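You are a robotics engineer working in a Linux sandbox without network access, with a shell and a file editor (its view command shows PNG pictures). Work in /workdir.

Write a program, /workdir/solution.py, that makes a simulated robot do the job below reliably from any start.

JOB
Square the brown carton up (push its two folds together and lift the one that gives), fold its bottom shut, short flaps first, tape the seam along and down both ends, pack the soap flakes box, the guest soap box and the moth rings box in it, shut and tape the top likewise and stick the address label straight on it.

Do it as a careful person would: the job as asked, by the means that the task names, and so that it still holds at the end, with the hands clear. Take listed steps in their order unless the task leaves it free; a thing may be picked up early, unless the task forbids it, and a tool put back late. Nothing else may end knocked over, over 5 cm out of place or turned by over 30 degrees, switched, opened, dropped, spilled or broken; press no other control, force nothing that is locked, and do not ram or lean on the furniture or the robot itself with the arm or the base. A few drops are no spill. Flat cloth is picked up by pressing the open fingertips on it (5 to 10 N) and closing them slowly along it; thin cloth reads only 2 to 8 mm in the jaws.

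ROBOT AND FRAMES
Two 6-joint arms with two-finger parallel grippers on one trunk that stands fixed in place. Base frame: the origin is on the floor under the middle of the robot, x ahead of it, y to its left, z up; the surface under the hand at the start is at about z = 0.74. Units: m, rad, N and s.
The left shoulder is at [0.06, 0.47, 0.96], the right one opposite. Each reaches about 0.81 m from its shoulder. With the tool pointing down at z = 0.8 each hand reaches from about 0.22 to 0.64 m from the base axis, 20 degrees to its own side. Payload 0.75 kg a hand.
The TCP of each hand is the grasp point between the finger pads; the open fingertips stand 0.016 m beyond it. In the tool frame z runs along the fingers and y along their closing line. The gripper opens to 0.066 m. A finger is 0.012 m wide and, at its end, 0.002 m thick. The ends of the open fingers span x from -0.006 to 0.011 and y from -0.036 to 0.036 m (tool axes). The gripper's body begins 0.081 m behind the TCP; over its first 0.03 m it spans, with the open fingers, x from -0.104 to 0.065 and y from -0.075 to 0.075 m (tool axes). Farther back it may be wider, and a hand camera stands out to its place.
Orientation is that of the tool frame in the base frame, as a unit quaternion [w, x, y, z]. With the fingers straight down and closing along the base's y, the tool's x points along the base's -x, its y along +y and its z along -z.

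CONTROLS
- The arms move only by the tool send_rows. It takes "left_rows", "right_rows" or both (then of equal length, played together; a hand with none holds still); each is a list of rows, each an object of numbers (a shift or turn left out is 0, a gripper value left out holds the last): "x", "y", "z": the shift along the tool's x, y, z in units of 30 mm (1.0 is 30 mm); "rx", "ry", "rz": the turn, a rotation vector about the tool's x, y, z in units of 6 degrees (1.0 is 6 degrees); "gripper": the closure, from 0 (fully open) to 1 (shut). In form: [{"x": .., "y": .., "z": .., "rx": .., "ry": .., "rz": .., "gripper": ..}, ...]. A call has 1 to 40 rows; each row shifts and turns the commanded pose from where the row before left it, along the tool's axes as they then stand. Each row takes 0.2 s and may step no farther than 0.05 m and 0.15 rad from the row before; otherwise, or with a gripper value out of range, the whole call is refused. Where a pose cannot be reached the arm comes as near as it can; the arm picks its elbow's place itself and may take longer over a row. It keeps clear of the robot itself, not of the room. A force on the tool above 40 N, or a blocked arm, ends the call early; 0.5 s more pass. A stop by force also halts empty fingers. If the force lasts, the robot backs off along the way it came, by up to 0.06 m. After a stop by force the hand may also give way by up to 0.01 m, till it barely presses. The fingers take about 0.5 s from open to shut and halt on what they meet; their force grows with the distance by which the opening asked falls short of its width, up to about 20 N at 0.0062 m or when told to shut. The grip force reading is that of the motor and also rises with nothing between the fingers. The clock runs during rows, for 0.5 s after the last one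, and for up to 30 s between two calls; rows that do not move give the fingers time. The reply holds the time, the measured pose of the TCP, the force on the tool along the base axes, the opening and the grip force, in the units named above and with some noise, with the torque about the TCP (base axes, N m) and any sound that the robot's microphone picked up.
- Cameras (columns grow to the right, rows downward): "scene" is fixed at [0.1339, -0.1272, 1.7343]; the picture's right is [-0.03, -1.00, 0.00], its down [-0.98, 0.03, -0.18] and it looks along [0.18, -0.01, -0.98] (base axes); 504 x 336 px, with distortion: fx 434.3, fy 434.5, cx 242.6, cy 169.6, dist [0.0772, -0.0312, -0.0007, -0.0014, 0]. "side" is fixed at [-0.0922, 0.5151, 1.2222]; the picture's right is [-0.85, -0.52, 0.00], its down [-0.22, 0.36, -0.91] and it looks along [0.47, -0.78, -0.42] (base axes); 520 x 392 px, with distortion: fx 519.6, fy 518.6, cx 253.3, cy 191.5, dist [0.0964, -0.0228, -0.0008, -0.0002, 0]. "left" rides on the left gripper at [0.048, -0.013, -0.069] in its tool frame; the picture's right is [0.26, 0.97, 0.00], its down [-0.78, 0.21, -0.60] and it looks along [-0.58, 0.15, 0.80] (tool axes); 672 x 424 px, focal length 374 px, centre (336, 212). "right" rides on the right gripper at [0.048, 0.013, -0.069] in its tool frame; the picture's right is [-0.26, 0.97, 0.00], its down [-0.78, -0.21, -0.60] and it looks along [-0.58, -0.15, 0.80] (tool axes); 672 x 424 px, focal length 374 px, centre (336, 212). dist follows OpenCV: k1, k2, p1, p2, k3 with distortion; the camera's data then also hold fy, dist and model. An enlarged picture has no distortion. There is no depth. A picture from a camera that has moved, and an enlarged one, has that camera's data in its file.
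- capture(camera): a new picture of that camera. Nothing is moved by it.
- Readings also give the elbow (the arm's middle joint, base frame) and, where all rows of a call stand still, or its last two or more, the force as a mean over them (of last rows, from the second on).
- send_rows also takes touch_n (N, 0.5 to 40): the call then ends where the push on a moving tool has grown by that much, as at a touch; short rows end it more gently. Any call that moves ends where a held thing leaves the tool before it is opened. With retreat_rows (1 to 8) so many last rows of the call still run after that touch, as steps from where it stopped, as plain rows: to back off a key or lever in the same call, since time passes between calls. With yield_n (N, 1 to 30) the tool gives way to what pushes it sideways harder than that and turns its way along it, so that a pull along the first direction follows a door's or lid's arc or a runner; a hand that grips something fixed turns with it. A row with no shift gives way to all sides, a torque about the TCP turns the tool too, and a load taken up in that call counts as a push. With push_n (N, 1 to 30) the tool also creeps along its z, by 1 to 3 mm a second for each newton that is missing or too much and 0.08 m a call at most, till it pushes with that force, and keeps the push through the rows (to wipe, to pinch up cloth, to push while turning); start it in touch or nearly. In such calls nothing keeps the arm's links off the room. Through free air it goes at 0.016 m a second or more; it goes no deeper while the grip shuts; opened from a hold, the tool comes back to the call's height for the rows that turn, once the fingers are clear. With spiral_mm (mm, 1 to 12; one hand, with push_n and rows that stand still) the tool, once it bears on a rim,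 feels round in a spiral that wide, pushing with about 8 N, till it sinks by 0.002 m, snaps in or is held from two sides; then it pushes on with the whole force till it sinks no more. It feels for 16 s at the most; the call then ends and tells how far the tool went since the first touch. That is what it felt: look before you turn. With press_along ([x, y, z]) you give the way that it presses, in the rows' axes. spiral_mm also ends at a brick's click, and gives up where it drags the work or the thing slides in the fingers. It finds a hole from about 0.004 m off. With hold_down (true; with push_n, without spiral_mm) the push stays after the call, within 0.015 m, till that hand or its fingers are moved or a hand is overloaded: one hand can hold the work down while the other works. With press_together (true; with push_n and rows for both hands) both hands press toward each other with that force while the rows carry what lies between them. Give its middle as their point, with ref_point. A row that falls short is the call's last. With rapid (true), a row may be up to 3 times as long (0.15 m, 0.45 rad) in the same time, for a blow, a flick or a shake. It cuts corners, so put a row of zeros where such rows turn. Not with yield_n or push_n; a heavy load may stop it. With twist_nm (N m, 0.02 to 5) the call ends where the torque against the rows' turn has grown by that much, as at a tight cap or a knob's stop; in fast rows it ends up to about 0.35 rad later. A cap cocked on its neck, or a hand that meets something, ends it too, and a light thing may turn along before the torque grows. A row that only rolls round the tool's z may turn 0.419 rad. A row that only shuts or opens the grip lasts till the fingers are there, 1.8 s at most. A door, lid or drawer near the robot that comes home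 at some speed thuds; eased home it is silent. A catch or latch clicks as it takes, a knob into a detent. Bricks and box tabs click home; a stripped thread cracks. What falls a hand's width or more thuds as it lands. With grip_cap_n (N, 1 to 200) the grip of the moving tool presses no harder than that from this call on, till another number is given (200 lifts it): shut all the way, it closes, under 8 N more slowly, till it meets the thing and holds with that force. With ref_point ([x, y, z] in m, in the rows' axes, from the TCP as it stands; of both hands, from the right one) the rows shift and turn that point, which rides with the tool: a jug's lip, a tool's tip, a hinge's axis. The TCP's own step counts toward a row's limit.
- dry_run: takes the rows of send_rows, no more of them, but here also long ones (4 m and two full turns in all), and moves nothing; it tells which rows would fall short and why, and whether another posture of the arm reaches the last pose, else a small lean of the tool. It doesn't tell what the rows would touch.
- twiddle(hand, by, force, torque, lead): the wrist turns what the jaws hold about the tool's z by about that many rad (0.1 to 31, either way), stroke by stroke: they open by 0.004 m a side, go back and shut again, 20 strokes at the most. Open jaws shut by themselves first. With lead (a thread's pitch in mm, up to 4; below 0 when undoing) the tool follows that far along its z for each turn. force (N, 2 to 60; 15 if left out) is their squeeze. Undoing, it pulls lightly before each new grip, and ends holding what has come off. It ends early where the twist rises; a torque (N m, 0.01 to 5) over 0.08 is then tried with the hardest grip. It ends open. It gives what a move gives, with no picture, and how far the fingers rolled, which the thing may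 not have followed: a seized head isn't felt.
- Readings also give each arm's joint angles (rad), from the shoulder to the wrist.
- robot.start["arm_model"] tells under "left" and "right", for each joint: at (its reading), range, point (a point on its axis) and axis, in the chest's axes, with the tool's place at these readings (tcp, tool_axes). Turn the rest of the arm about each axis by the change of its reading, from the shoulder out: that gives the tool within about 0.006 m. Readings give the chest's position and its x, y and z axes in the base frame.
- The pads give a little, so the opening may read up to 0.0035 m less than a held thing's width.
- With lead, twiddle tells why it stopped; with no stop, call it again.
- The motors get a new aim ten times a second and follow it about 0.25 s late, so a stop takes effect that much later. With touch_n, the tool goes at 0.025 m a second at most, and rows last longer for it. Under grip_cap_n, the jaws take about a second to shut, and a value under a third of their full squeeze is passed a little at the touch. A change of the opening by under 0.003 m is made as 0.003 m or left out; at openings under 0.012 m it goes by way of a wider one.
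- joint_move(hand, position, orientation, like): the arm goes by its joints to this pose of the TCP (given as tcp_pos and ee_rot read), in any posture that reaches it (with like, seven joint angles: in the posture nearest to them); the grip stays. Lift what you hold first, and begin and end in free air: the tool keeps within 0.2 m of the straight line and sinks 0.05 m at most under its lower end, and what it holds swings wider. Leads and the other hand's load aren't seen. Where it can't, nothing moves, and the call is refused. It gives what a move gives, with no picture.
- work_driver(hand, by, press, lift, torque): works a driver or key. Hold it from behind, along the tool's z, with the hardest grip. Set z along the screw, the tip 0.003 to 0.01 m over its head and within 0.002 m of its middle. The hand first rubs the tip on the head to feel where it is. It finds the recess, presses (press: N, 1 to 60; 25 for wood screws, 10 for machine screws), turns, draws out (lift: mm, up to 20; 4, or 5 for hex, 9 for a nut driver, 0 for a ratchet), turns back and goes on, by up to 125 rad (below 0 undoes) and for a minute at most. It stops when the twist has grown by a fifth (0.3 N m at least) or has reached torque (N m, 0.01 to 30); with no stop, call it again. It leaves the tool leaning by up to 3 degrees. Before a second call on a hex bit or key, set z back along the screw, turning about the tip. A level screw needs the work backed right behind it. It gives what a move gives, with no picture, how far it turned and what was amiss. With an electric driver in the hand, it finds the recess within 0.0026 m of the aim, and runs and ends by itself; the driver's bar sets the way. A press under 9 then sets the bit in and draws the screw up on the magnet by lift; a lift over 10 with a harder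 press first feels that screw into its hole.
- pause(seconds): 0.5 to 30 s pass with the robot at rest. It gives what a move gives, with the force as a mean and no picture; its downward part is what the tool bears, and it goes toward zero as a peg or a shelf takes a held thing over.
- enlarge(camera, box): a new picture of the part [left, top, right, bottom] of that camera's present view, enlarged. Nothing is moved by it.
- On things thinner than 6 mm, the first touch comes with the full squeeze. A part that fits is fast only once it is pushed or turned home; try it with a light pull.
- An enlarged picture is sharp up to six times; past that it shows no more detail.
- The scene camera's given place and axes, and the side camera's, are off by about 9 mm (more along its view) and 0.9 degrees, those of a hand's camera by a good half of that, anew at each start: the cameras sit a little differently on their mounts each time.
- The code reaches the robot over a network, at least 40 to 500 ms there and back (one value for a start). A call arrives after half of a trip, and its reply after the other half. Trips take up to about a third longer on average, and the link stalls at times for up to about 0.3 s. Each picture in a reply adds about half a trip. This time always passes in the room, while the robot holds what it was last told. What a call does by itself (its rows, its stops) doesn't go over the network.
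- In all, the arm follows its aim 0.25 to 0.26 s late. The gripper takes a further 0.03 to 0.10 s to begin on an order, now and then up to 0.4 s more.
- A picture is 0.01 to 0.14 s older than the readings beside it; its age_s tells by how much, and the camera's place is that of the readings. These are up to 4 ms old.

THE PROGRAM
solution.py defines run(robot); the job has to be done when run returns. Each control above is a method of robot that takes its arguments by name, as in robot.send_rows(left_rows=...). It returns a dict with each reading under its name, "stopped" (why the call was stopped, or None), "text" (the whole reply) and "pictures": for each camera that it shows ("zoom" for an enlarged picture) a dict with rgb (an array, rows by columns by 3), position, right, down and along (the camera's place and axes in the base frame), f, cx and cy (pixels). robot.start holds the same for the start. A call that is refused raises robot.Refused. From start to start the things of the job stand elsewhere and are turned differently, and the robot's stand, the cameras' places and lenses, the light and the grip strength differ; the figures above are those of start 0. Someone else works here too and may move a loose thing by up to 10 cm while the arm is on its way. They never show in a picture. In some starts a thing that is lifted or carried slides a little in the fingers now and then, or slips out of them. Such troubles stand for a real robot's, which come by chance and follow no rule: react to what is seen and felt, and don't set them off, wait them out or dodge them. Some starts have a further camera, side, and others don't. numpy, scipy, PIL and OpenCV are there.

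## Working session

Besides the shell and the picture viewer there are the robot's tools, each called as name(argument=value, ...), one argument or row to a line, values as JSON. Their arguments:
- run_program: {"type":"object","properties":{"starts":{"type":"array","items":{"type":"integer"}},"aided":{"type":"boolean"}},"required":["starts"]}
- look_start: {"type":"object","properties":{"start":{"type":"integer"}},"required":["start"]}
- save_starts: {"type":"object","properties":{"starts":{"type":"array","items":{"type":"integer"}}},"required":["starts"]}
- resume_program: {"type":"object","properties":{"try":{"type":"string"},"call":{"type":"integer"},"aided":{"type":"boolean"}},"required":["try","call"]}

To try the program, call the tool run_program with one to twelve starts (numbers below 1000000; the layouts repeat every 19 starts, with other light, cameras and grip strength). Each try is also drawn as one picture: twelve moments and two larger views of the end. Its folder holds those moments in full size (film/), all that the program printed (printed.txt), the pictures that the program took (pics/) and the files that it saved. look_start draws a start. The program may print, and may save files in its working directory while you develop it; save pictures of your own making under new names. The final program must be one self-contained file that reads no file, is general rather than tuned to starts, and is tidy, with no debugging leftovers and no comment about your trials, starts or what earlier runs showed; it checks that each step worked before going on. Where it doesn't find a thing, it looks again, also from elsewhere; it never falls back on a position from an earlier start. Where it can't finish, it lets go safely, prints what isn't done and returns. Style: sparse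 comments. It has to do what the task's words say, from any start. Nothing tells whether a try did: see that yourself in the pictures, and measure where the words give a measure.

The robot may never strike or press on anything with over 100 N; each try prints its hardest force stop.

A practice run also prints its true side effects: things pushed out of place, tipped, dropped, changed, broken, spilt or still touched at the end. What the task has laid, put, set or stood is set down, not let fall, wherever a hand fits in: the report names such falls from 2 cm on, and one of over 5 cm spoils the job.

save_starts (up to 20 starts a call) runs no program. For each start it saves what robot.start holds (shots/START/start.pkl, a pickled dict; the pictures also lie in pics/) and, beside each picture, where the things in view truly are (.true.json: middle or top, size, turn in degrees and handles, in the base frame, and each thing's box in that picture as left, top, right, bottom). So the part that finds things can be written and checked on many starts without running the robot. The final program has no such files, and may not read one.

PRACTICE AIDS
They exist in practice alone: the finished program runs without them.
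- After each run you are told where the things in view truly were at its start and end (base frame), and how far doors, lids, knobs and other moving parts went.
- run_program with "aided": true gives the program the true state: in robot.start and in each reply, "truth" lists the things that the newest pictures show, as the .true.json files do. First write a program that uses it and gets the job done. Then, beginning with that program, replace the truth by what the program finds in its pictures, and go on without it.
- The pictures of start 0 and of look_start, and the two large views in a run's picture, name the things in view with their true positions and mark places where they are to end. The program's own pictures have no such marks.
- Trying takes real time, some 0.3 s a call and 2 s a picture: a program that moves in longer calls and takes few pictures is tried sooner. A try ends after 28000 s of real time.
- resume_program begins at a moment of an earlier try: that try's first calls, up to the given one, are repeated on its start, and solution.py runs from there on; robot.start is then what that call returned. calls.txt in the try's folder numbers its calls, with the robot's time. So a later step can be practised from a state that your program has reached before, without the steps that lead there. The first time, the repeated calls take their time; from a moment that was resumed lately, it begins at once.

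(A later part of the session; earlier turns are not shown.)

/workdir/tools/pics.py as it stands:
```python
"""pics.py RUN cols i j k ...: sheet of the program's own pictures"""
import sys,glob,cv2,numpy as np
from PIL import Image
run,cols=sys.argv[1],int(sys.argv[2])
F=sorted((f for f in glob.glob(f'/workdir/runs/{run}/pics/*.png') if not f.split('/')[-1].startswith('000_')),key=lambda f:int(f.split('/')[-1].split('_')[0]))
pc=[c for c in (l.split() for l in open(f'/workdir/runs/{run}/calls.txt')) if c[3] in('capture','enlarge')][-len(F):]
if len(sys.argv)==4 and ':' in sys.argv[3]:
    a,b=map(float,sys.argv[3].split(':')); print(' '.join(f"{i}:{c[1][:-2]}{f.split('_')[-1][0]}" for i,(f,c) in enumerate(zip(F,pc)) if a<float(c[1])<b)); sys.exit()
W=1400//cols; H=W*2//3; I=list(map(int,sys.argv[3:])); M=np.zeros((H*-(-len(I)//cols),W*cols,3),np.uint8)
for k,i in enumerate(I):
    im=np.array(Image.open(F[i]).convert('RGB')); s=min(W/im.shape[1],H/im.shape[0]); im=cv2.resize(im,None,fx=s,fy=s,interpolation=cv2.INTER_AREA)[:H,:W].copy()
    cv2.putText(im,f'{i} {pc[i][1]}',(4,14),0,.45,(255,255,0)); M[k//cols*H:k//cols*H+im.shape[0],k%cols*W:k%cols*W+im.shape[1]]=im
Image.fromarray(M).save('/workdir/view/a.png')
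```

```bash
cd /workdir && cat p/k_job.py p/l_steps.py
```

```text
# ---------------------------------------------------------------- looking and moving on purpose

class Worker:
    """Keeps track of the things and carries out strokes."""

    def __init__(self, robot):
        self.arms = Arms(robot)
        self.room, self.eyes = Room(self.arms), Eyes(self.arms)
        self.things, self.held, self.tries = {}, None, 0

    def rest(self, *hands):
        """Takes hands high up beside their shoulders, out of the way."""
        self.update()
        for hand in hands:
            places = [vec(waist, -0.2, 1.35, 0, 1.9, waist) for waist in (-0.25, 0, 0.25)]
            self.room.travel(hand, max(places, key=lambda q: min(self.room.slack(hand, q[None], self.arms.tool_shape(hand)), 0.01)))

    def scan(self, hand, count):
        """Pictures of the table from well-spread postures."""
        random, goals, views = self.room.random, [], []
        while len(goals) < count:
            eye = random.uniform((0.15, -0.05, 1.0), (0.42, 0.4, 1.2)) * [1, -SIDE[hand], 1]
            target = vec(random.uniform(0.38, 0.6), 0.4 * eye[1] + random.uniform(-0.25, 0.1), 0.78)
            for q in postures(hand, [looking(hand, eye, target, rot(Z, random.uniform(0, 360)) @ X)])[:1]:
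                if abs(q[0, 3]) < 2 and q[0, 4] > 0.3 and q[0, 1] > -0.35 and self.room.slack(hand, q, hand_shape(hand, OPEN)) > 0.02:
                    goals.append(q[0])
        while goals:
            self.room.travel(hand, goals.pop(np.argmin(norm((goals - self.arms.aim[hand]) * LEVER))))
            self.arms.pause()
            views.append(self.eyes.take(hand))
        self.rest(hand)
        return views

    def calibrate(self):
        """Finds the errors of the joints and cameras; gives the calibrated views and the points seen in them."""
        arms, room, eyes = self.arms, self.room, self.eyes
        room.put('unseen', joined([block((0.17, -1, 0.7), (1, 1, 0.84)), block((0.5, -0.6, 0.7), (1, 0.3, 1.02))]), 0.03)
        if 'side' in eyes.fixed:
            room.put('side camera', solid(eyes.stated('side')[0], (0.02, 0.02, 0.02)), 0.015)
        self.rest(*HANDS)
        views = [view for name in eyes.fixed for view in eyes.quarters(name)]
        for count in (11, 6, 6):
            views += self.scan('right', count) + self.scan('left', count)
            fix, points, support = calibrate(views)
            if min(support['left'], support['right'], 8 * support['scene']) >= 500:
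                break
        arms.pause()
        views += [eyes.take(hand) for hand in HANDS]
        eyes.fix = fix
        eyes.white = {name: table_tint([view for view in views if view.name == name]) for name in fix}
        for hand in HANDS:
            arms.aim[hand] = arms.aim[hand] + fix[hand][6:] - arms.offset[hand]
            arms.offset[hand] = fix[hand][6:]
        for view in views:
            view.eye, view.axes = camera_pose(view.name, view.given, fix[view.name])
            view.white = eyes.white[view.name]
        return [view for view in views if view.name != 'side'], points

    def update(self):
        for name, thing in self.things.items():
            self.room.put(name, thing.bulk(), 0.015 if name in BOXES else 0.025)
        if self.held:
            self.room.put(self.held.name, NOTHING)

    def cover(self, thing):
        return joined(other.solids() for name, other in self.things.items()
                      if name != thing.name and not (self.held and name == self.held.name))

    def views_of(self, thing, border):
        """New pictures from all cameras that have a thing in sight."""
        self.arms.pause()
        points = corners(grown(thing.solids(), border)).reshape(-1, 3)
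        views = [self.eyes.around('scene', points)]
        for hand in HANDS:
            eye, axes = camera_pose(hand, self.arms.read_joints(hand), self.eyes.fix[hand])
            local = (points - eye) @ axes
            if ((np.abs(local[:, :2]) < local[:, 2:] * [0.85, 0.53]).all(1) & (local[:, 2] < 0.55)).mean() > 0.2:
                views.append(self.eyes.take(hand))
        return [view for view in views if view]

    def look(self, thing):
        """Fits a thing to new pictures, if need be to wider ones. Gives the pictures."""
        for border in (0.018, 0.13):
            views = self.views_of(thing, border)
            fit = locate(thing, views, self.cover(thing))
            if fit.share > 0.45:
                thing.become(fit.thing)
                self.update()
                return views
        raise Trouble(f'the {thing.name} is not to be seen')

    def check(self, thing):
        before = thing.but()
        views = self.look(thing)
        if thing.distance(before) > 0.025:
            raise Trouble(f'the {thing.name} has moved')
        return views

    def free_hands(self):
        return [hand for hand in HANDS if not len(self.arms.load[hand])]

    def watch(self, thing):
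        self.update()
        for hand in self.free_hands():
            stroke = Stroke(watch, hand, thing)
            if rate(self.room, stroke) > 0:
                self.ready(stroke)

    def still_near(self, thing):
        """Looks for a thing about its last place, from afar and then from close by."""
        for close in (False, True):
            if close:
                self.watch(thing)
            fit = locate(thing, self.views_of(thing, 0.1), self.cover(thing))
            if fit.share > 0.7:
                thing.become(fit.thing)
                return True

    def seek(self, thing, variants):
        """Looks for a thing all over the table, from more and more places."""
        views, cover = [], self.cover(thing)
        for spots in ((), (0.42, -0.5), (0.1, -0.2)):
            for y in spots:
                self.watch(thing.but(x=0.38, y=y))
                self.arms.pause()
                views += map(self.eyes.take, self.free_hands())
            self.rest(*HANDS)
            self.arms.pause()
            views += self.eyes.quarters('scene')
            guess, share, _ = find(variants, views, 45, cover)
            if share > 0.35:
                self.watch(guess)
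                fit = best_fit([guess, *guess.variants()], self.views_of(guess, 0.03), cover)
                if fit.share > 0.55:
                    return thing.become(fit.thing)
        raise Trouble(f'the {thing.name} is lost')

    def back_off(self):
        """Lets go of all but the tape gun, and draws the hands back along their fingers and upward."""
        arms = self.arms
        arms.relax()
        if self.held and not self.grips('right', GUN_HANDLE):
            self.held, arms.load['right'] = None, NOTHING
        self.update()
        for hand in reversed(HANDS):
            if arms.unsure[hand]:
                arms.swing(hand, arms.joints(hand))
            if hand in self.free_hands() and arms.opening(hand) > arms.width[hand] + 0.002:
                arms.grip(hand, min(arms.opening(hand) + 0.012, OPEN), grip_cap_n=200)
            pose, ways = arms.goal(hand), itertools.product((0.035, 0.018, 0), (0.06, 0.03))
            for back, up in ways if self.room.slack(hand, arms.aim[hand][None], arms.tool_shape(hand)) < 0.02 else ():
                track = [moved(pose, -back * pose[1][:, 2] + rise * Z) for rise in (0.003, up)]
                q = nearest_posture(hand, track, arms.aim[hand])
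                if q is not None and joint_room(q - arms.offset[hand]) > -0.02:
                    self.move({hand: track}, 0.008)
                    break

    def grips(self, hand, width):
        return abs(self.arms.opening(hand) + 0.001 - width) < 0.007

    def ready(self, *strokes, busy=()):
        """Brings hands to the starts of their strokes, and an idle hand out of their way."""
        arms, room = self.arms, self.room
        self.update()
        for stroke in strokes:
            if rate(room, stroke) < max(-0.009 - 0.005 * self.tries, -0.02):
                raise Trouble(f'no room for the {stroke.hand} hand to work')
        waiting = [hand for hand in HANDS if hand not in busy]
        for stroke in strokes:
            hand, other = stroke.hand, OTHER[stroke.hand]
            waiting.remove(hand)
            path = stroke.path if len(strokes) == 1 else stroke.path[:1]
            if other in waiting and gaps(arm_shape(hand, thinned(path), stroke.tool()), arms.shape(other)).min() < 0.045:
                self.rest(other)
            if not len(arms.load[hand]) and arms.width[hand] != stroke.make.width:
                arms.grip(hand, stroke.make.width, grip_cap_n=200)
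            room.travel(hand, stroke.path[0])

    def perform(self, *strokes, **steps):
        """Carries out the named phases, each in steps of the given length."""
        for phase, step in steps.items():
            self.do(phase, *strokes, step=step)

    def bear(self, phase, stroke, depths, push):
        """Goes deeper and deeper in a phase until the hand bears on what is below it."""
        free = self.arms.force(stroke.hand)[2]
        for depth in depths:
            stroke.variant = dict(stroke.variant, depth=depth)
            self.do(phase, stroke, step=0.004)
            if self.arms.force(stroke.hand)[2] > free + push:
                return

    def do(self, phase, *strokes, step=0.02, turn=0.12):
        self.move({stroke.hand: stroke[phase] for stroke in strokes}, step, turn)

    def move(self, tracks, step=0.02, turn=0.12):
        if not self.arms.move(tracks, step, turn):
            raise Trouble('a hand was stopped')


# ---------------------------------------------------------------- the job

TRIES = 6


class Job(Worker):
    carton = property(lambda self: self.things['carton'])
    gun = property(lambda self: self.things['tape gun'])

    def __init__(self, robot):
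        super().__init__(robot)
        self.noted, self.bare, self.gun_place, self.turned, self.pinch = {}, [], None, None, None

    def attempt(self, step, *arguments):
        """Does a step. After trouble the hands back off, all is looked at anew, and the step goes on from how things are."""
        for self.tries in range(TRIES):
            try:
                if self.tries:
                    self.recover()
                return step(*arguments)
            except (Trouble, self.arms.robot.Refused) as trouble:
                print(f'Try {self.tries + 1} of {TRIES}: {trouble}.')
        raise Trouble('every try failed')

    def recover(self):
        self.back_off()
        if not self.things:
            return
        self.rest(*HANDS)
        c = self.carton
        for thing in [c] if self.pinch else self.things.values():
            if thing is c and self.turned:
                self.seek(c, [*c.variants(), self.turned] + [self.turned.but(lying=True)] * bool(self.turned.legs))
            elif not (thing is self.gun and self.held or self.still_near(thing)):
                self.seek(thing, thing.variants())
        self.turned = None
        if self.bare or min(c.near, c.far) < 75:
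            self.inspect()
        self.arrange()

    def inspect(self):
        """Finds how the carton's walls and flaps stand, from above and from both sides."""
        c = self.carton
        self.rest(*HANDS)
        views, cover = self.look(c), self.cover(c)
        self.watch(c)
        views += self.look(c)
        c.become(best_fit(c.variants(), views, cover).thing if c.lying else fit_flaps(c, views, cover))

    def give_up(self):
        for action in (self.back_off, lambda: self.held and self.lay_gun(), lambda: self.rest(*HANDS)):
            try:
                action()
            except (Trouble, self.arms.robot.Refused) as trouble:
                print(trouble)

    def prepare(self):
        self.things, leaflet, (self.room.near_edge, self.room.left_edge) = survey(*self.calibrate())
        del self.room.things['unseen']
        self.room.put('leaflet', leaflet)

    def has_moved(self, thing):
        return thing.name not in self.noted or thing.distance(self.noted[thing.name]) > 0.015

    def label(self):
        feeder = self.things['label feeder']
        return Label(x=feeder.x, y=feeder.y, z=feeder.z, yaw=feeder.yaw)

    def arrange(self):
        """Plans the carton's places among the gun and the feeder, and stands the boxes aside, the easiest first."""
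        room, neighbours = self.room, [self.gun_place or self.gun, self.things['label feeder']]
        if any(map(self.has_moved, neighbours)):
            self.update()
            room.put('tape gun', neighbours[0].bulk())
            for name in BOXES:
                room.put(name, NOTHING)
            self.plan = plan_places(room, self.carton, self.label())
            self.noted = {thing.name: thing.but() for thing in neighbours}
        pack = self.plan['top'].thing
        boxes = [box for name, box in self.things.items() if name in BOXES and not self.carton.holds(box)]

        def ease(box, hand='left'):
            return rate(room, Stroke(park_box, hand, box, box))
        while any(map(self.has_moved, boxes)):
            self.update()
            box = max(filter(self.has_moved, boxes), key=ease)
            if ease(box) < min(ease(box, 'right') - 0.005, 0) and not self.held:
                spot = relay_spot(room, box)
                self.handle(Stroke(park_box, 'right', box, spot), spot)
                self.check(box)
            later = [Stroke(pack_box, 'left', other, pack) for other in boxes if not self.has_moved(other)]
            rate_all(room, later)
            busy = joined([swept(later), *(swept(self.plan[name].needs) for name in self.plan if name not in ('label', 'top tape'))])
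            spot = parking_spot(room, box, pack, busy)
            self.handle(Stroke(park_box, 'left', box, spot), spot)
            self.check(box)
            self.noted[box.name] = box.but()

    def handle(self, stroke, target):
        arms, hand, box = self.arms, stroke.hand, stroke.things[0]
        self.ready(stroke)
        self.check(box)
        self.do('near', stroke)
        self.check(box)
        self.do('around', stroke, step=0.01)
        arms.grip(hand, 0, grip_cap_n=12)
        for phase, step in dict(lift=0.025, go=0.025, over=0.02, above=0.015, down=0.004).items():
            if not self.grips(hand, box.size[0]):
                raise Trouble(f'the {box.name} is not in the hand')
            if not arms.move({hand: stroke[phase]}, step, 0.12) and self.grips(hand, box.size[0]):
                here, (lifted,), (gripped,) = arms.goal(hand), stroke['lift'], stroke['around']
                self.move({hand: [raised(here, lifted[0][2] - here[0][2]), lifted, raised(gripped, 0.015)]}, 0.015)
                self.do('around', stroke, step=0.004)
                raise Trouble(f'the {box.name} met something on its way')
        arms.grip(hand, box.size[0] + 0.008)
        self.perform(stroke, out=0.01, away=0.025)
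        box.become(target)

    def bring(self, name, needs):
        """Moves the carton to its planned place, unless it has room enough where it is."""
< truncated lines 321-391 >
... in zip(left['open'], right['open']):
            arms.correct('right', c.ex)
            self.move({'left': [one], 'right': [other]}, 0.008)
        arms.relax()
        ease = 0
        for i in range(0, len(left['upright']), 2):
            self.move({'left': left['upright'][i:i + 2], 'right': [raised(pose, ease) for pose in right['upright'][i:i + 2]]}, 0.012)
            ease += 0.0005 * max(arms.force('right')[2] - 16, 0)
            if arms.force('right') @ c.ex > 28:
                raise Trouble('the carton does not open')
        c.wall = 90
        self.do('away', left, step=0.015)
        self.check(c)
        stroke = Stroke(brace, 'left', c)
        self.ready(stroke, busy=['right'])
        self.perform(stroke, near=0.02, fold=0.009, away=0.02)
        self.perform(right, lift=0.008, away=0.02)
        c.become(c, wall=84, left=44)
        self.look(c)
        if c.wall < 75:
            raise Trouble('the carton does not stay square')

    def stand(self):
        if self.carton.lying:
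            self.shift(clamping(self.carton, self.plan['stand'].thing, self.plan['bottom'].thing, 90))

    def shut(self, place):
        """Folds the short flaps, keeps them down, and folds the long ones over them."""
        c, self.bare = self.carton, ['right', 'left']
        if min(c.near, c.far) > 30 and min(c.left, c.right) > 70:
            return
        self.bring(place, lambda c: needs_to_shut(self.room, c))
        span = self.fold_shorts()
        self.fold_near_flap()
        hold = Stroke(hold_long, 'left', c)
        self.ready(hold, busy=['right'])
        self.check(c)
        self.perform(hold, near=0.012, fold=0.008)
        c.near = 90
        self.do('away', span, step=0.012)
        push = Stroke(push_long, 'right', c)
        self.ready(push, busy=['left'])
        self.check(c)
        self.perform(push, near=0.02, fold=0.008)
        self.do('away', hold, push, step=0.012)
        c.become(c, near=50, far=45, left=87, right=87)
        self.inspect()
        if min(c.near, c.far) < 30 or min(c.left, c.right) < 70:
            raise Trouble('the flaps stand open')

    def fold_shorts(self):
        c = self.carton
        left, right = both = Stroke(hold_short, 'left', c), Stroke(span_shorts, 'right', c)
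        self.ready(*both)
        self.check(c)
        self.do('near', *both)
        if c.left > 30:
            self.perform(left, half=0.008, fold=0.008)
            c.become(c, wall=88, left=90)
            self.check(c)
            both = [right]
        self.perform(*both, half=0.008, fold=0.008)
        c.become(c, wall=90, left=90, right=90)
        if c.legs:
            self.check(c)
        self.do('span', right, step=0.005, turn=0.05)
        self.do('away', left, step=0.012)
        return right

    def fold_near_flap(self):
        arms, c = self.arms, self.carton
        pinch = Stroke(pinch_long, 'left', c)
        self.ready(pinch, busy=['right'])
        if fit_flaps(c, self.check(c), self.cover(c), ['left']).left < 70:
            raise Trouble('the left flap is not held down')
        self.perform(pinch, near=0.02, around=0.015)
        arms.grip('left', 0)
        self.do('fold', pinch, step=0.008, turn=0.14)
        if arms.opening('left') > 0.012:
            raise Trouble('the long flap jams on a short one')
        self.do('back', pinch, step=0.01, turn=0.14)
        arms.grip('left', 0.03)
        self.do('away', pinch)
        c.near = 36

    def tape(self, place):
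        """Lays two strips that overlap in the middle of the seam, and each again if it is not seen afterwards."""
        c = self.carton
        if self.gun_place and not self.held:
            self.return_gun()
        while self.bare:
            if self.held:
                self.steady_gun()
                if self.held.z > 0.032 or rate_all(self.room, needs_to_tape(self.room, c)) < -0.004:
                    self.lay_gun()
            if not self.held:
                self.bring(place, lambda c: needs_to_tape(self.room, c))
                self.take_gun()
                self.steady_gun()
            self.tape_right() if self.bare[0] == 'right' else self.tape_left()
            del self.bare[0]
        self.return_gun()
        self.watch(c)
        self.bare = bare_ends(c, self.look(c))
        if self.bare:
            raise Trouble(f'tape is missing on the {" and ".join(self.bare)}')

    def take_gun(self):
        arms, gun = self.arms, self.gun
        stroke = Stroke(take_gun, 'right', gun)
        self.ready(stroke)
        self.check(gun)
        self.do('near', stroke)
        self.check(gun)
        self.gun_place = self.gun_place or gun.but()
        self.do('around', stroke, step=0.012)
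        arms.grip('right', 0)
        self.held = HeldGun(z=0.016)
        arms.load['right'] = self.held.load()
        self.do('lift', stroke, step=0.025)
        self.do('hang', stroke, turn=0.08)

    def measure_gun(self):
        """Finds how the gun sits in the hand, which the scene camera sees while it leans."""
        arms, held = self.arms, self.held
        if not self.grips('right', GUN_HANDLE):
            raise Trouble('the tape gun is not in the hand')
        self.ready(Stroke(show_gun, 'right', self.carton, held))
        arms.pause()
        arms.load['right'], held.tool = NOTHING, arms.pose('right')
        views = self.views_of(held, 0.07)
        guesses = [held.but(x=0, z=z, swing=swing, give=-3) for z in sweep(0.016, 0.046, 0.01) for swing in sweep(-30, 30, 5)]
        fits = [fit for guess in guesses if (fit := refine(guess, views, held.doubts)).share > 0.3]
        if fits:
            # The gun seldom slides, and only outward.
            seen = max(fits, key=lambda fit: fit.share - min(7 * abs(fit.thing.z - held.z), 0.1)).thing
            held.become(seen, give=0, z=max(seen.z, held.z - 0.001))
        arms.load['right'] = held.load()
        if not fits:
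            raise Trouble('the tape gun is not to be seen in the hand')

    def steady_gun(self):
        self.measure_gun()
        if abs(self.held.swing) > 12:
            stroke = Stroke(align_gun, 'right', self.gun, self.held)
            self.ready(stroke)
            self.do('tilt', stroke, turn=0.08)
            self.held.swing = 0
            self.measure_gun()

    def lay_gun(self):
        arms = self.arms
        self.steady_gun()
        self.gun.become(self.gun_place, flipped=False)
        stroke = Stroke(lay_gun, 'right', self.gun, self.held.swing, self.held.z - 0.014)
        self.ready(stroke)
        self.perform(stroke, near=0.02, touch=0.004, lay=0.022)
        arms.grip('right', OPEN)
        arms.load['right'], self.held = NOTHING, None
        self.do('away', stroke)
        self.look(self.gun)

    def fetch_gun(self):
        """Tows a fallen gun until it lies where it can be taken."""
        gun, home, leaflet = self.gun, self.gun_place, self.room.things['leaflet'][0]
        # If it lies where the leaflet stood, it has pushed that back.
        while gaps(gun.bulk()[None], leaflet).min() < 0:
            leaflet[:, 0] += 0.01 * X
        for near in (0.15, 0.25, 0.35, 1, 1):
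            self.update()
            if norm(gun.at() - home.at()) < near and rate(self.room, Stroke(take_gun, 'right', gun)) > -0.004:
                return
            stroke = towing(self.room, gun, home)
            self.ready(stroke)
            self.check(gun)
            self.do('near', stroke)
            self.bear('press', stroke, sweep(-0.003, 0.021, 0.003), 13)
            self.perform(stroke, go=0.014, away=0.02)
            gun.become(stroke.things[1])
            if not self.still_near(gun):
                self.seek(gun, gun.variants())

    def return_gun(self):
        for _ in range(3):
            if self.held:
                self.lay_gun()
            if self.gun.distance(self.gun_place) < 0.03 and not self.gun.flipped and abs(wrap(self.gun.yaw - self.gun_place.yaw)) < 18:
                self.gun_place = None
                return
            self.fetch_gun()
            self.take_gun()
        raise Trouble('the tape gun does not come back to its place')

    def tape_right(self):
        arms, c = self.arms, self.carton
        hold, roll = Stroke(hold_end, 'left', c), Stroke(tape_right, 'right', c, self.held)
        self.ready(hold)
        self.check(c)
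        self.perform(hold, near=0.02, press=0.008)
        c.become(c.flaps(90, 89))
        self.check(c)
        self.ready(roll, busy=['left'])
        self.do('near', roll)
        free = arms.lag('right', self.held.roller())
        self.do('press', roll, step=0.004)
        # The less the carton holds the roller back, the deeper it has to press.
        roll.variant = dict(press=0.012 + np.clip(0.0135 - (arms.lag('right', self.held.roller()) - free)[2], 0, 0.006))
        self.perform(roll, top=0.009, edge=0.008)
        arms.heard, opening = '', arms.opening('right')
        for i, pose in enumerate(roll['land']):
            stuck = 'rip' in arms.heard
            self.move({'right': [pose]}, 0.004)
            if stuck or arms.opening('right') > opening + 0.0006:
                break
        self.move({'right': [roll['wall'][-1 - i]]}, 0.006)
        self.do('away', roll, step=0.015)
        self.do('away', hold, step=0.015)
        c.become(best_fit([c, c.flaps(88, 50)], self.look(c), self.cover(c)).thing)
        if min(c.near, c.far) < 75:
            raise Trouble('the tape does not hold the flaps')

    def tape_left(self):
        c = self.carton
        hold, roll = Stroke(hold_edge, 'left', c), Stroke(tape_left, 'right', c, self.held, enough=0.004)
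        self.ready(hold)
        self.check(c)
        self.perform(hold, near=0.02, press=0.005)
        self.ready(roll, busy=['left'])
        self.perform(roll, near=0.015, press=0.004, wall=0.006, edge=0.005, land=0.005, top=0.009, away=0.015)
        self.do('away', hold, step=0.012)
        self.look(c)

    def turn_over(self):
        via, end = self.plan['turn over'].thing, self.plan['top'].thing
        if self.carton.lying:
            self.shift(clamping(self.carton, self.plan['stand'].thing, end, 90))
        elif not self.carton.legs:
            self.bring('turn over', lambda c: needs_to_carry(c, via, end, 180))
            self.shift(clamping(self.carton, via, end, 180))

    def spread(self):
        """Bends the top flaps outward, so that the hand fits in between them."""
        c = self.carton
        self.bring('top', lambda c: needs_to_pack(self.room, c))
        for make, rests in ((spread_short, dict(left=-26, right=-26)), (spread_long, dict(near=-22, far=-22))):
            if max(getattr(c, side) for side in rests) > -14:
                both = [Stroke(make, hand, c) for hand in HANDS]
                self.ready(*both)
                self.check(c)
                self.perform(*both, near=0.02, enter=0.012, bend=0.008, away=0.018)
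                c.become(c, **rests)
                self.look(c)
        if max(getattr(c, side) for side in SIDES) > -14:
            raise Trouble('the top flaps do not stay open')

    def pack(self, name):
        box, c = self.things[name], self.carton
        if not c.holds(box):
            self.check(c)
            if rate(self.room, Stroke(pack_box, 'left', box, c)) < -0.002:
                self.bring('top', lambda c: [Stroke(pack_box, 'left', box, c)])
            self.handle(Stroke(pack_box, 'left', box, c), packed(box, c))
            self.rest('left')
            self.check(box)
        del self.things[name], self.room.things[name]

    def peel_label(self):
        arms, c = self.arms, self.carton
        self.pinch, arms.load['left'] = None, NOTHING
        self.rest('left')
        self.look(self.things['label feeder'])
        label = self.label()
        self.bring('label', lambda c: needs_to_label(self.room, c, label))
        take = Stroke(take_label, 'left', label, c.but())
        self.ready(take)
        self.check(c)
        self.check(label)
        self.do('near', take)
        self.check(label)
        self.do('around', take, step=0.008)
        arms.grip('left', 0)
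        self.pinch, arms.load['left'] = take, solid(0.055 * Z, (0.05, 0.002, 0.05))
        self.perform(take, peel=0.008, go=0.02)

    def lay_label(self):
        """Lays the label's far end on the carton, and sets it right while it still lies loose. Gives its place."""
        c, take, aim = self.carton, self.pinch, self.pinch.things[1]
        self.look(c)
        aim.become(c)
        spot, seen = label_spot(c), label_spot(c)
        for last in (False, False, True):
            self.move({'left': take['go'][-1:]})
            self.do('lay', take, step=0.008)
            self.look(seen)
            if last or seen.distance(spot) < 0.01 and abs(seen.yaw - spot.yaw) < 2.5:
                return seen
            aim.yaw += spot.yaw - seen.yaw
            aim.x, aim.y = (spot.at() + rot(Z, spot.yaw - seen.yaw) @ (aim.at() - seen.at()))[:2]
            seen.become(spot)

    def find_label(self):
        self.watch(self.carton)
        self.look(self.carton)
        seen = label_spot(self.carton)
        self.look(seen)
        return seen

    def stick_label(self):
        arms = self.arms
        if not self.pinch or self.still_near(self.label()):
            self.peel_label()
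        elif len(arms.load['left']):
            self.room.travel('left', self.pinch.path[-1])
        press = Stroke(press_label, 'right', self.carton, self.lay_label() if len(arms.load['left']) else self.find_label())
        self.ready(press, busy=['left'] * len(arms.load['left']))
        for i in range(4):
            self.perform(press, **{f'above {i}': 0.015, f'press {i}': 0.004})
            if len(arms.load['left']):
                arms.grip('left', 0.007)
                arms.load['left'] = NOTHING
                self.perform(self.pinch, out=0.005, away=0.02)
            self.do(f'lift {i}', press, step=0.008)
        self.do('away', press)

    def check_label(self):
        c, seen = self.carton, self.find_label()
        if abs(seen.yaw - label_spot(c).yaw) > 6 or not all(c.holds(Thing(x=x, y=y)) for x, y, _ in corners(seen.solids())[0]):
            raise RuntimeError('it is not straight on the carton')

    def steps(self):
        return [('find the things', self.prepare), ('stand the boxes aside', self.arrange),
                ('square the carton up', self.square), ('stand it on its head', self.stand),
                ('fold the bottom shut', self.shut, 'bottom'), ('tape the bottom', self.tape, 'bottom tape'),
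                ('turn the carton over', self.turn_over), ('spread the top flaps', self.spread),
                *((f'pack the {name}', self.pack, name) for name in BOXES),
                ('fold the top shut', self.shut, 'top'), ('tape the top', self.tape, 'top tape'),
                ('stick the label on', self.stick_label), ('check the label', self.check_label),
                ('take the hands away', self.rest, *HANDS)]
```

```bash
cd /workdir && cat p/e_things.py; python tools/pics.py 116_start133 4 1200:1400 | tail -40 | cut -c1-150
```

```text
# ---------------------------------------------------------------- models of the things

# A colour is a hue relative to the table's, the range of its strength, and the range of its brightness.
CARD = (0.19, 0.24, (0.75, 2.5), (-2.2, 0.4))
RED = (0.94, 0.0, (0.55, 1.3), (-2.2, 0.2))
ORANGE = (0.38, 0.65, (0.7, 1.4), (-2, 0.2))
WHITE = (-0.02, -0.06, (0, 1.5), (0.16, 1))
DARK = (-0.08, -0.12, (0, 2), (-3, -0.8))
BOXES = {'soap flakes box': ((0.05, 0.085, 0.06), (-0.37, -0.52, (0.6, 1.7), (-2, 0.3))),
         'guest soap box': ((0.045, 0.075, 0.04), (0.36, -0.22, (0.6, 1.7), (-2, 0.4))),
         'moth rings box': ((0.048, 0.048, 0.062), (-0.45, 0.29, (0.55, 1.7), (-2, 0.3)))}
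LENGTH, WIDTH, HEIGHT, FLAP, BOARD = 0.21, 0.15, 0.096, 0.0755, 0.003
SIDES = {'near': -Y, 'right': X, 'far': Y, 'left': -X}
PLACE = dict(x=0.008, y=0.008, yaw=4)


class Thing:
    """A model that can be fitted to pictures: a shape(), a colour for each of its solids, a place and a turn.

    z is the level of what it stands on, height that of its origin above it; doubts are the values that a look may change.
    """
    x = y = yaw = height = 0.0
    z, doubts = TABLE, PLACE

    def __init__(self, **values):
        vars(self).update(values)

    def but(self, **values):
        return type(self)(**{**vars(self), **values})

    def become(self, other, **values):
        vars(self).update(vars(other), **values)

    @property
    def axes(self):
        return np.array([self.ex, self.ey, Z]).T

    @property
    def ex(self):
        return vec(cos(self.yaw), sin(self.yaw), 0)

    @property
    def ey(self):
        return vec(-sin(self.yaw), cos(self.yaw), 0)

    def at(self, x=0.0, y=0.0, z=0.0):
        return vec(self.x, self.y, self.z + self.height) + self.axes @ vec(x, y, z)

    def solids(self):
        return placed(self.shape(), self.at(), self.axes)

    def bulk(self):
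        return self.solids()

    def screen(self):
        """Parts that are not fitted but hide others."""
        return NOTHING

    def middle(self):
        return self.solids()[:, 0].mean(0)

    def distance(self, other):
        return norm(corners(self.solids()) - corners(other.solids())).mean()

    def variants(self):
        """How the thing may lie when it has to be looked for anew."""
        return [self]

    def towards(self, other, share):
        return self.but(**{key: getattr(self, key) + share * (getattr(other, key) - getattr(self, key))
                           for key in ('x', 'y', 'yaw')})


class Box(Thing):
    """Its x runs across the faces by which it is gripped."""

    def shape(self):
        return solid(self.size[2] / 2 * Z, vec(*self.size) / 2)

    def variants(self):
        sizes = dict.fromkeys((*sorted(np.delete(self.size, up)), self.size[up]) for up in (2, 1, 0))
        return [self.but(size=size, yaw=self.yaw + turn, height=0.0) for size in sizes for turn in (0, 90)]


class Label(Thing):
    name, colours, height = 'address label', [WHITE], 0.075

    def shape(self):
        return solid(0 * Z, (0.0382, 0.0575, 0.0002))


class Feeder(Label):
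    """With the label on it, which juts out along -y."""
    name, colours = 'label feeder', [WHITE, DARK]

    def shape(self):
        return joined([super().shape(), block((-0.059, -0.0236, -0.0005), (0.059, 0.0828, -0.075))])


def disc(centre, radius, half, n):
    return joined(solid(centre, (radius, radius * math.tan(math.pi / 2 / n), half), rot(Z, 180 * k / n)) for k in range(n))


GUN_HANDLE = 0.023


class Gun(Thing):
    """Its origin is the middle of the handle; x points ahead, and the roller lies toward -y unless it is flipped over."""
    name, colours, flipped = 'tape gun', [RED] + [ORANGE] * 6 + [RED] * 4, False
    HANDLE, ROLL, ROLLER = solid(0 * Z, (0.0643, 0.0096, 0.0143)), vec(0.1238, 0.0275, 0), vec(0.229, -0.035, 0)
    SHAPE = joined([HANDLE, disc(ROLL, 0.052, 0.024, 6), disc(ROLL, 0.0355, 0.025, 4)])
    BULK = joined([HANDLE, disc(ROLL, 0.052, 0.029, 4), solid(vec(0.187, -0.021, 0), (0.057, 0.014, 0.029), rot(Z, -18))])
    PLATE_AND_STRIP = joined([block((0.045, -0.026, -0.029), (0.17, 0.043, -0.026)),
                              solid(vec(0.19, -0.002, -0.028), (0.05, 0.025, 0.002), rot(Z, -30)),
                              solid(vec(0.195, 0.015, 0), (0.045, 0.002, 0.025), rot(Z, -55))])

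    @property
    def height(self):
        return 0.021 if self.flipped else 0.029

    def lie(self):
        return rot(Y, -3.5) @ rot(X, 180) if self.flipped else np.eye(3)

    def shape(self):
        return placed(self.SHAPE, 0 * Z, self.lie())

    def bulk(self):
        return placed(self.BULK, self.at(), self.axes @ self.lie())

    def roll_top(self):
        return self.at(*self.lie() @ self.ROLL) + 0.026 * Z

    def screen(self):
        return placed(self.PLATE_AND_STRIP, self.at(), self.axes @ self.lie()) if self.flipped else NOTHING

    def variants(self):
        return [self.but(yaw=yaw, flipped=flipped) for flipped in (False, True) for yaw in range(-150, 181, 30)]


class HeldGun(Gun):
    """The gun hanging from the right hand: x, y, z are in the tool's frame; it swings about y and gives about x."""
    z = swing = give = 0.0
    tool, doubts = (0 * Z, np.eye(3)), dict(x=0.002, z=0.005, swing=4, give=2)

    def in_hand(self):
        return vec(self.x, self.y, self.z), rot(Y, -self.swing) @ rot(X, -self.give) @ rot(Y, -90)

    def roller(self):
        origin, turn = self.in_hand()
        return origin + turn @ self.ROLLER

    def load(self):
        return placed(self.BULK, *self.in_hand())

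    def solids(self):
        return placed(placed(self.shape(), *self.in_hand()), *self.tool)


@functools.lru_cache(64)
def carton_shape(lying, wall, legs, *flaps):
    slant = vec(cos(wall), sin(wall), 0)
    first = vec(-LENGTH / 2, BOARD, 0) if lying else -LENGTH / 2 * X - WIDTH / 2 * slant
    folds = [first, first + LENGTH * X, first + LENGTH * X + WIDTH * slant, first + WIDTH * slant, first]
    upper = HEIGHT / 2 if lying else 0
    parts = []
    for side, flap, a, b in zip(SIDES, flaps, folds, folds[1:]):
        along, long = unit(b - a), side in ('near', 'far')
        out, half = cross(along, Z), norm(b - a) / 2
        middle = (a + b) / 2 + out * BOARD / 2 + (upper - HEIGHT / 2) * Z
        parts.append(solid(middle, (half + BOARD * long, BOARD / 2, HEIGHT / 2), np.column_stack([along, out, Z])))
        for up, angle in ((Z, flap), (-Z, legs)):
            way = up * cos(angle) - out * sin(angle)
            hinge = middle + up * (HEIGHT / 2 - (0 if long else 0.0035))
            parts.append(solid(hinge + way * FLAP / 2, (half - 0.001, BOARD / 2, FLAP / 2),
                               np.column_stack([along, cross(way, along), way])))
    return placed(joined(parts), 0 * Z, rot(X, 90 * lying))


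class Carton(Thing):
    """x points to the right. Lying, the origin is on the table under the lowest wall; standing, amid the upper opening.

    The named flaps are those of the end being worked on, from 0 (straight on) to 90 (folded); legs are the other four.
    """
    name, colours = 'carton', [CARD] * 12
    lying, wall, legs = True, 2.0, 0.0
    near = right = far = left = 0.0

    @property
    def height(self):
        return 0 if self.lying else 0.098 if self.legs else 0.172

    @property
    def doubts(self):
        if self.lying:
            return PLACE if self.wall < 6 else dict(PLACE, wall=5, left=8) if self.wall > 70 else dict(PLACE, wall=5)
        return dict(PLACE, wall=3, **dict.fromkeys(SIDES, 8))

    def variants(self):
        if self.legs or not self.lying:
            return [self]
        return [self.but(wall=wall, left=44 * (wall == 84)) for wall in (2, 12, 25, 38, 50, 65, 84)]

    def shape(self):
        return carton_shape(self.lying, self.wall, self.legs, self.near, self.right, self.far, self.left)

    def screen(self):
        return solid(self.at(z=-0.065), (0.104, 0.074, 0.03), self.axes) if self.legs and not self.lying else NOTHING

    def flaps(self, shorts, longs):
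        return self.but(left=shorts, right=shorts, near=longs, far=longs)

    def holds(self, thing):
        return not self.lying and (np.abs((thing.at() - self.at()) @ self.axes)[:2] < (LENGTH / 2, WIDTH / 2)).all()

    def out(self, side):
        return self.axes @ SIDES[side]

    def on_flap(self, side, angle, reach, off=0.0):
        """A point of a flap's outer face at a fold angle, reach from the crease and off above the face."""
        half, drop = ((WIDTH + BOARD) / 2, 0) if side in ('near', 'far') else ((LENGTH + BOARD) / 2, 0.0035)
        off += 0.0017
        return (self.at(z=reach * cos(angle) + off * sin(angle) - drop)
                + self.out(side) * (half - reach * sin(angle) + off * cos(angle)))


204:1208z 205:1208r 206:1212z 207:1212r 208:1232z 209:1233l 210:1233r 211:1243z 212:1243l 213:1249z 214:1249l 215:1286z 216:1286l 217:1286r 218:1294z 
```

```bash
cd /workdir && grep -n . runs/116_start133/calls.txt | sed -n '726,762p' | cut -c1-200; python tools/pics.py 116_start133 4 215 216 217 218; ls runs/116_start133 runs/116_start133/film
```

```text
726:726 1249.6 s enlarge
727:727 1249.7 s capture
728:728 1252.2 s send_rows
729:729 1255.0 s send_rows
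730:730 1257.4 s send_rows
731:731 1263.8 s send_rows
732:732 1268.4 s send_rows
733:733 1269.8 s send_rows
734:734 1271.0 s send_rows
735:735 1272.2 s send_rows
736:736 1273.3 s send_rows
737:737 1274.5 s send_rows
738:738 1275.7 s send_rows
739:739 1277.9 s send_rows
740:740 1282.5 s send_rows
741:741 1285.3 s send_rows
742:742 1286.4 s pause
743:743 1286.5 s enlarge
744:744 1286.6 s capture
745:745 1286.7 s capture
746:746 1291.7 s send_rows
747:747 1293.7 s send_rows
748:748 1294.8 s pause
749:749 1294.9 s enlarge
750:750 1296.0 s pause
751:751 1296.1 s enlarge
752:752 1297.4 s send_rows
753:753 1298.6 s send_rows
754:754 1299.7 s pause
755:755 1299.7 s enlarge
756:756 1304.4 s send_rows
757:757 1305.5 s pause
758:758 1305.6 s enlarge
759:759 1305.7 s capture
760:760 1310.0 s send_rows
761:761 1310.8 s joint_move
762:762 1311.6 s joint_move
runs/116_start133:
calls.txt
data.pkl
film
film.png
log.txt
pics
printed.txt
solution.py
state0.pkl
state1.pkl
state10.pkl
state11.pkl
state12.pkl
state2.pkl
state3.pkl
state4.pkl
state5.pkl
state6.pkl
state7.pkl
state8.pkl
state9.pkl

runs/116_start133/film:
00_0s.png
01_52s.png
02_113s.png
03_183s.png
04_290s.png
05_450s.png
06_701s.png
07_919s.png
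08_1138s.png
09_1331s.png
10_1643s.png
11_1887s.png
```

View /workdir/view/a.png

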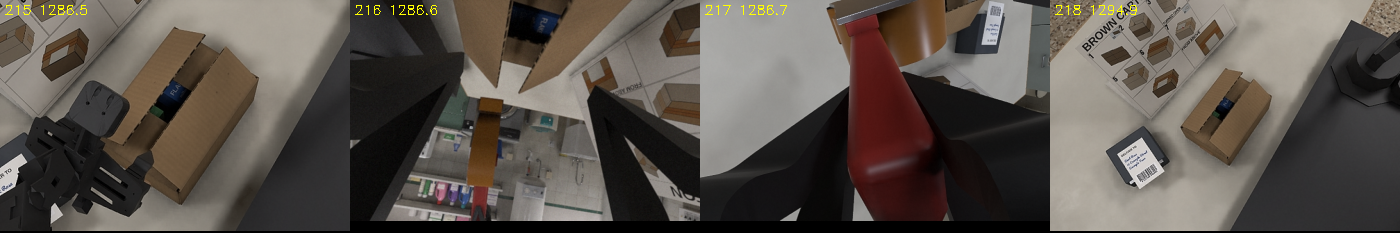

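```bash
cd /workdir && awk '$1>=712 && $1<=762' runs/116_start133/log.txt | cut -c1-230 | head -90; cat tools/load.py | head -80
```

```text
715 GUN#75 -1.4,0.0,19.5 swing 6.4 share 0.46 | T (array([11., -1., 15.]), 5.0)
716    to hold_end send_ R[-6, 2, -12] w21.8
717    to hold_end send_ L[-5, 7, 1] w65.9
718    to hold_end joint L[-7, 9, -1] w65.9
719    to hold_end send_ L[-8, 9, -2] w65.9
719 READY hold_end left {'sign': 1} 15
722 LOOK#76 carton 356,-157,-93.0 w89 n49 r78 f44 l86 -> 356,-154,-92.9 w90 n49 r78 f43 l88 share 0.96 sl | T [0.421, -0.161, 0.79] -93.0 t90 w90/? F43 R87 B50 L87
723    hold_end.near send_ L[-6, 9, 1] w65.9
724    hold_end.press send_ L[2, 0, 13] w65.1
727 LOOK#77 carton 356,-154,-92.9 w90 n89 r90 f89 l90 -> 356,-156,-92.9 w90 n86 r90 f85 l90 share 0.93 sl | T [0.421, -0.161, 0.79] -93.0 t90 w90/? F86 R90 B88 L90
728    to tape_right send_ R[1, 0, 0] w21.8
728 READY tape_right right {} 15
729    tape_right.near send_ R[1, -2, 0] w21.8
730    tape_right.press send_ R[1, -2, 8] w22.6
731    tape_right.top send_ R[-6, 4, 1] w22.6
732    tape_right.edge send_ R[-5, 5, -1] w22.2
733    tape_right.edge send_ R[5, -6, -9] w22.2
734    tape_right.edge send_ R[5, -10, -8] w22.2
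735    tape_right.edge send_ R[5, -12, -9] w22.6
736    tape_right.edge send_ R[5, -12, -8] w22.6
737    tape_right.edge send_ R[4, -16, -8] w22.6
738    tape_right.edge send_ R[5, -21, -6] w22.9
739    tape_right.edge send_ R[-5, -10, 1] w22.9
740    tape_right.away send_ R[0, -1, -9] w22.9
741    hold_end.away send_ L[-1, 0, -6] w65.9
745 LOOK#78 carton 356,-156,-92.9 w90 n86 r90 f85 l90 -> 355,-155,-92.7 w91 n85 r90 f87 l90 share 0.77 slr | T [0.421, -0.159, 0.79] -93.0 t90 w90/? F51 R87 B52 L87
745 NOTE hold_end.away Try 1 of 6: the tape does not hold the flaps.
746    recover send_ L[5, 1, 3] w65.9
747    recover send_ R[0, 0, -8] w22.6
752    recover send_ L[4, 0, 2] w65.9
753    recover send_ R[2, -1, -6] w22.6
755 LOOK#79 carton 356,-157,-92.7 w90 n50 r84 f51 l90 -> 356,-155,-92.7 w90 n51 r78 f52 l89 share 0.96 s | T [0.421, -0.159, 0.79] -93.0 t90 w?/? F? R? B? L?
756    to watch send_ L[-7, 10, -3] w65.9
756 READY watch left {'side': 0, 'steep': 48, 'flip': 1} 15
759 LOOK#80 carton 356,-155,-92.7 w90 n51 r78 f52 l89 -> 356,-156,-92.7 w90 n51 r77 f52 l94 share 0.95 sl | T [0.421, -0.159, 0.79] -93.0 t90 w90/? F51 R87 B52 L87
759 RECOVERED cart 356,-156,-92.7 w90 n51 r82 f52 l94 T [0.421, -0.159, 0.79] -93.0 t90 w90/? F51 R87 B52 L87; labe 479,78,-111.8 T [0.492, 0.068, 0.777] -112.0 t0; tape 304,-605,-22.6 T [0.341, -0.537, 1.078] -52.0 t85;
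760    to show_gun send_ R[0, 0, 0] w0.0 heard: thud
760 STOP send_rows stopped in row 6 (right hand): the held thing left the tool; the commanded pose is now the measured one []
760 READY show_gun right {} 15
760 NOTE to show_gun Try 2 of 6: the right hand was stopped on its way.
761    recover joint R[1, 0, 0] w0.0
762    recover joint L[-3, 5, -3] w65.9
import pickle,glob,json,sys,time
from PIL import Image
exec(''.join(open(f).read() for f in sorted(glob.glob('/workdir/p/[a-j]_*.py'))))
np.set_printoptions(precision=3,suppress=True,linewidth=200)
def pic_files(d): return sorted((f for f in glob.glob(f'{d}/pics/*.png') if not f.split('/')[-1].startswith('000_')),key=lambda f:int(f.split('/')[-1].split('_')[0]))
def load_view(f,shot,fix):
    n,name,given,shape=shot[:4]
    p=json.load(open(f[:-3]+'json')); p['rgb']=np.array(Image.open(f).convert('RGB'))
    return View(name,p,given,fix[name],shape,None)
def load_survey(s):
    d=sorted(glob.glob(f'/workdir/runs/*_start{s}/survey.pkl'))[-1][:-11]; shots,fix,cloud,truth=pickle.load(open(d+'/survey.pkl','rb'))
    V=[load_view(f,x,fix) for f,x in zip(pic_files(d),shots)]
    for n in fix:
        w=table_tint([v for v in V if v.name==n])
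        for v in V:
            if v.name==n: v.white=w
    return V,fix,cloud,truth
def sheet(ims,cols,out='/workdir/view/a.png',scale=1):
    h=max(i.shape[0] for i in ims); w=max(i.shape[1] for i in ims); M=np.zeros((h*-(-len(ims)//cols),w*cols,3),np.uint8)
    for k,i in enumerate(ims):
        if i.ndim==2: i=np.dstack([i]*3)
        M[k//cols*h:k//cols*h+i.shape[0],k%cols*w:k%cols*w+i.shape[1]]=i
    Image.fromarray(cv2.resize(M,None,fx=scale,fy=scale,interpolation=cv2.INTER_AREA)).save(out)
def draw(view,*things,colour=(0,255,0)):
    im=view.rgb.copy()
    for t in things:
        e=Edges(t,view,0.006)
        for p,sil in zip(view.project(e.points),e.outer): cv2.circle(im,tuple(int(round(a)) for a in p),0,colour if sil else (255,255,0),-1)
    return im
def load_things(s):
    T,leaflet,edges,fix=pickle.load(open(f'/workdir/shots/{s}/things.pkl','rb'))
    return {n:globals()[c](**v) for n,(c,v) in T.items()},leaflet,edges,fix
def make_room(s):
    exec(open('/workdir/tools/dry.py').read(),D:={})
    things,leaflet,edges,fix=load_things(s); arms=Arms(D['Fake'](globals(),s)); room=Room(arms)
    for h in HANDS: arms.offset[h]=fix[h][6:]
    room.near_edge,room.left_edge=edges; room.put('leaflet',leaflet)
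    for n in('label feeder','tape gun'): room.put(n,things[n].bulk())
    return room,things
exec(''.join(open(f).read() for f in sorted(glob.glob('/workdir/p/[k-l]_*.py'))))
class _U(pickle.Unpickler):
    def persistent_load(s,k): return None if k=='*' else globals()[k]
def state(run,i): return _U(open(f'/workdir/runs/{run}/state{i}.pkl','rb')).load()[0]
def data(run):
    D=_U(open(f'/workdir/runs/{run}/data.pkl','rb')).load(); F=pic_files(f'/workdir/runs/{run}'); D['files']=F[len(F)-len(D['shots']):]
    def view(i):
        v=load_view(D['files'][i],D['shots'][i],D['fix']); v.white=D['white'][v.name]; return v
    D['view']=view; return D
def low(room,needs): return [(n.make.__name__+n.hand[0] if isinstance(n,Stroke) else i, round(1000*v)) for i,n in enumerate(needs) if (v:=(rate(room,n) if isinstance(n,Stroke) else room.spare(n,('carton',)) if isinstance(n,np.ndarray) else n))<0.01]
def tips(D,a,b,hands=HANDS):
    """true fingertip middle after calls a..b"""
    for n,tag,k,r,heard in D['trace']:
        if a<=n<=b and k!='pause':
            out=[]
            for h in hands:
                A=Arms.__new__(Arms); A.last=r; p,R=forward(h,A.read_joints(h)+D['fix'][h][6:])
                out+=[h[0].upper(),((p+R@vec(.0035,0,.016))*1000).round(1),'y',R[:,1].round(2),'F',np.round(r[h+'_wrist_force'])]
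            print(n,tag,*out,*heard)
def topview(sets,scale=450):
    """sets: [(solids,colour)]; picture: up=+x, left=+y"""
    im=np.full((int(.7*scale),int(1.4*scale),3),255,np.uint8)
    for S,col in sets:
        for P in corners(S):
            P=P[P[:,2]<9]; cv2.polylines(im,[cv2.convexHull(np.column_stack([(0.6-P[:,1])*scale,(0.8-P[:,0])*scale]).astype(np.int32))],True,col,1)
    return im
RUNS={0:'076_start0',14:'076_start14',**{s:f'078_start{s}' for s in (1,2,3,5,6,7,8,10,11,12)},**{s:f'083_start{s}' for s in (4,9,13,15,16,17,18)}}
def why(room,s,variants=None):
    """what limits each variant of a stroke"""
    h=s.hand; tool=s.tool()
    for v in variants or s.make.variants:
        ph=s.phases(v); poses=[p for x in ph.values() for p in x]; P=postures(h,fill({h:poses},0.04,0.3)[h])
        if not P: print(v,'out of reach')
        for q in P:
            q-=2*np.pi*np.round((q.max(0)+q.min(0))/(4*np.pi)); read=q-room.arms.offset[h]
            if spare_reach(read)<-0.03: continue
            out={n:(room.clearance(h,q,tool,S)[0].min()-m+0.015) for n,(S,m) in room.things.items() if len(S) and n not in (*s.touches(),'table','platform')}
            g=gaps(arm_shape(h,read,tool[:17])[:,2:],PLATFORM)
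            out.update(reach=spare_reach(read),platgap=g.min(),table=corners(arm_shape(h,q,tool[:5]))[...,2].min()-TABLE,apart=s.kept_apart(ph))
            print(v,{k:round(x*1e3) for k,x in out.items() if x<0.014},'at %d/%d part %d'%(g.min((1,2)).argmin(),len(q),g.min((0,2)).argmin()+2))
```

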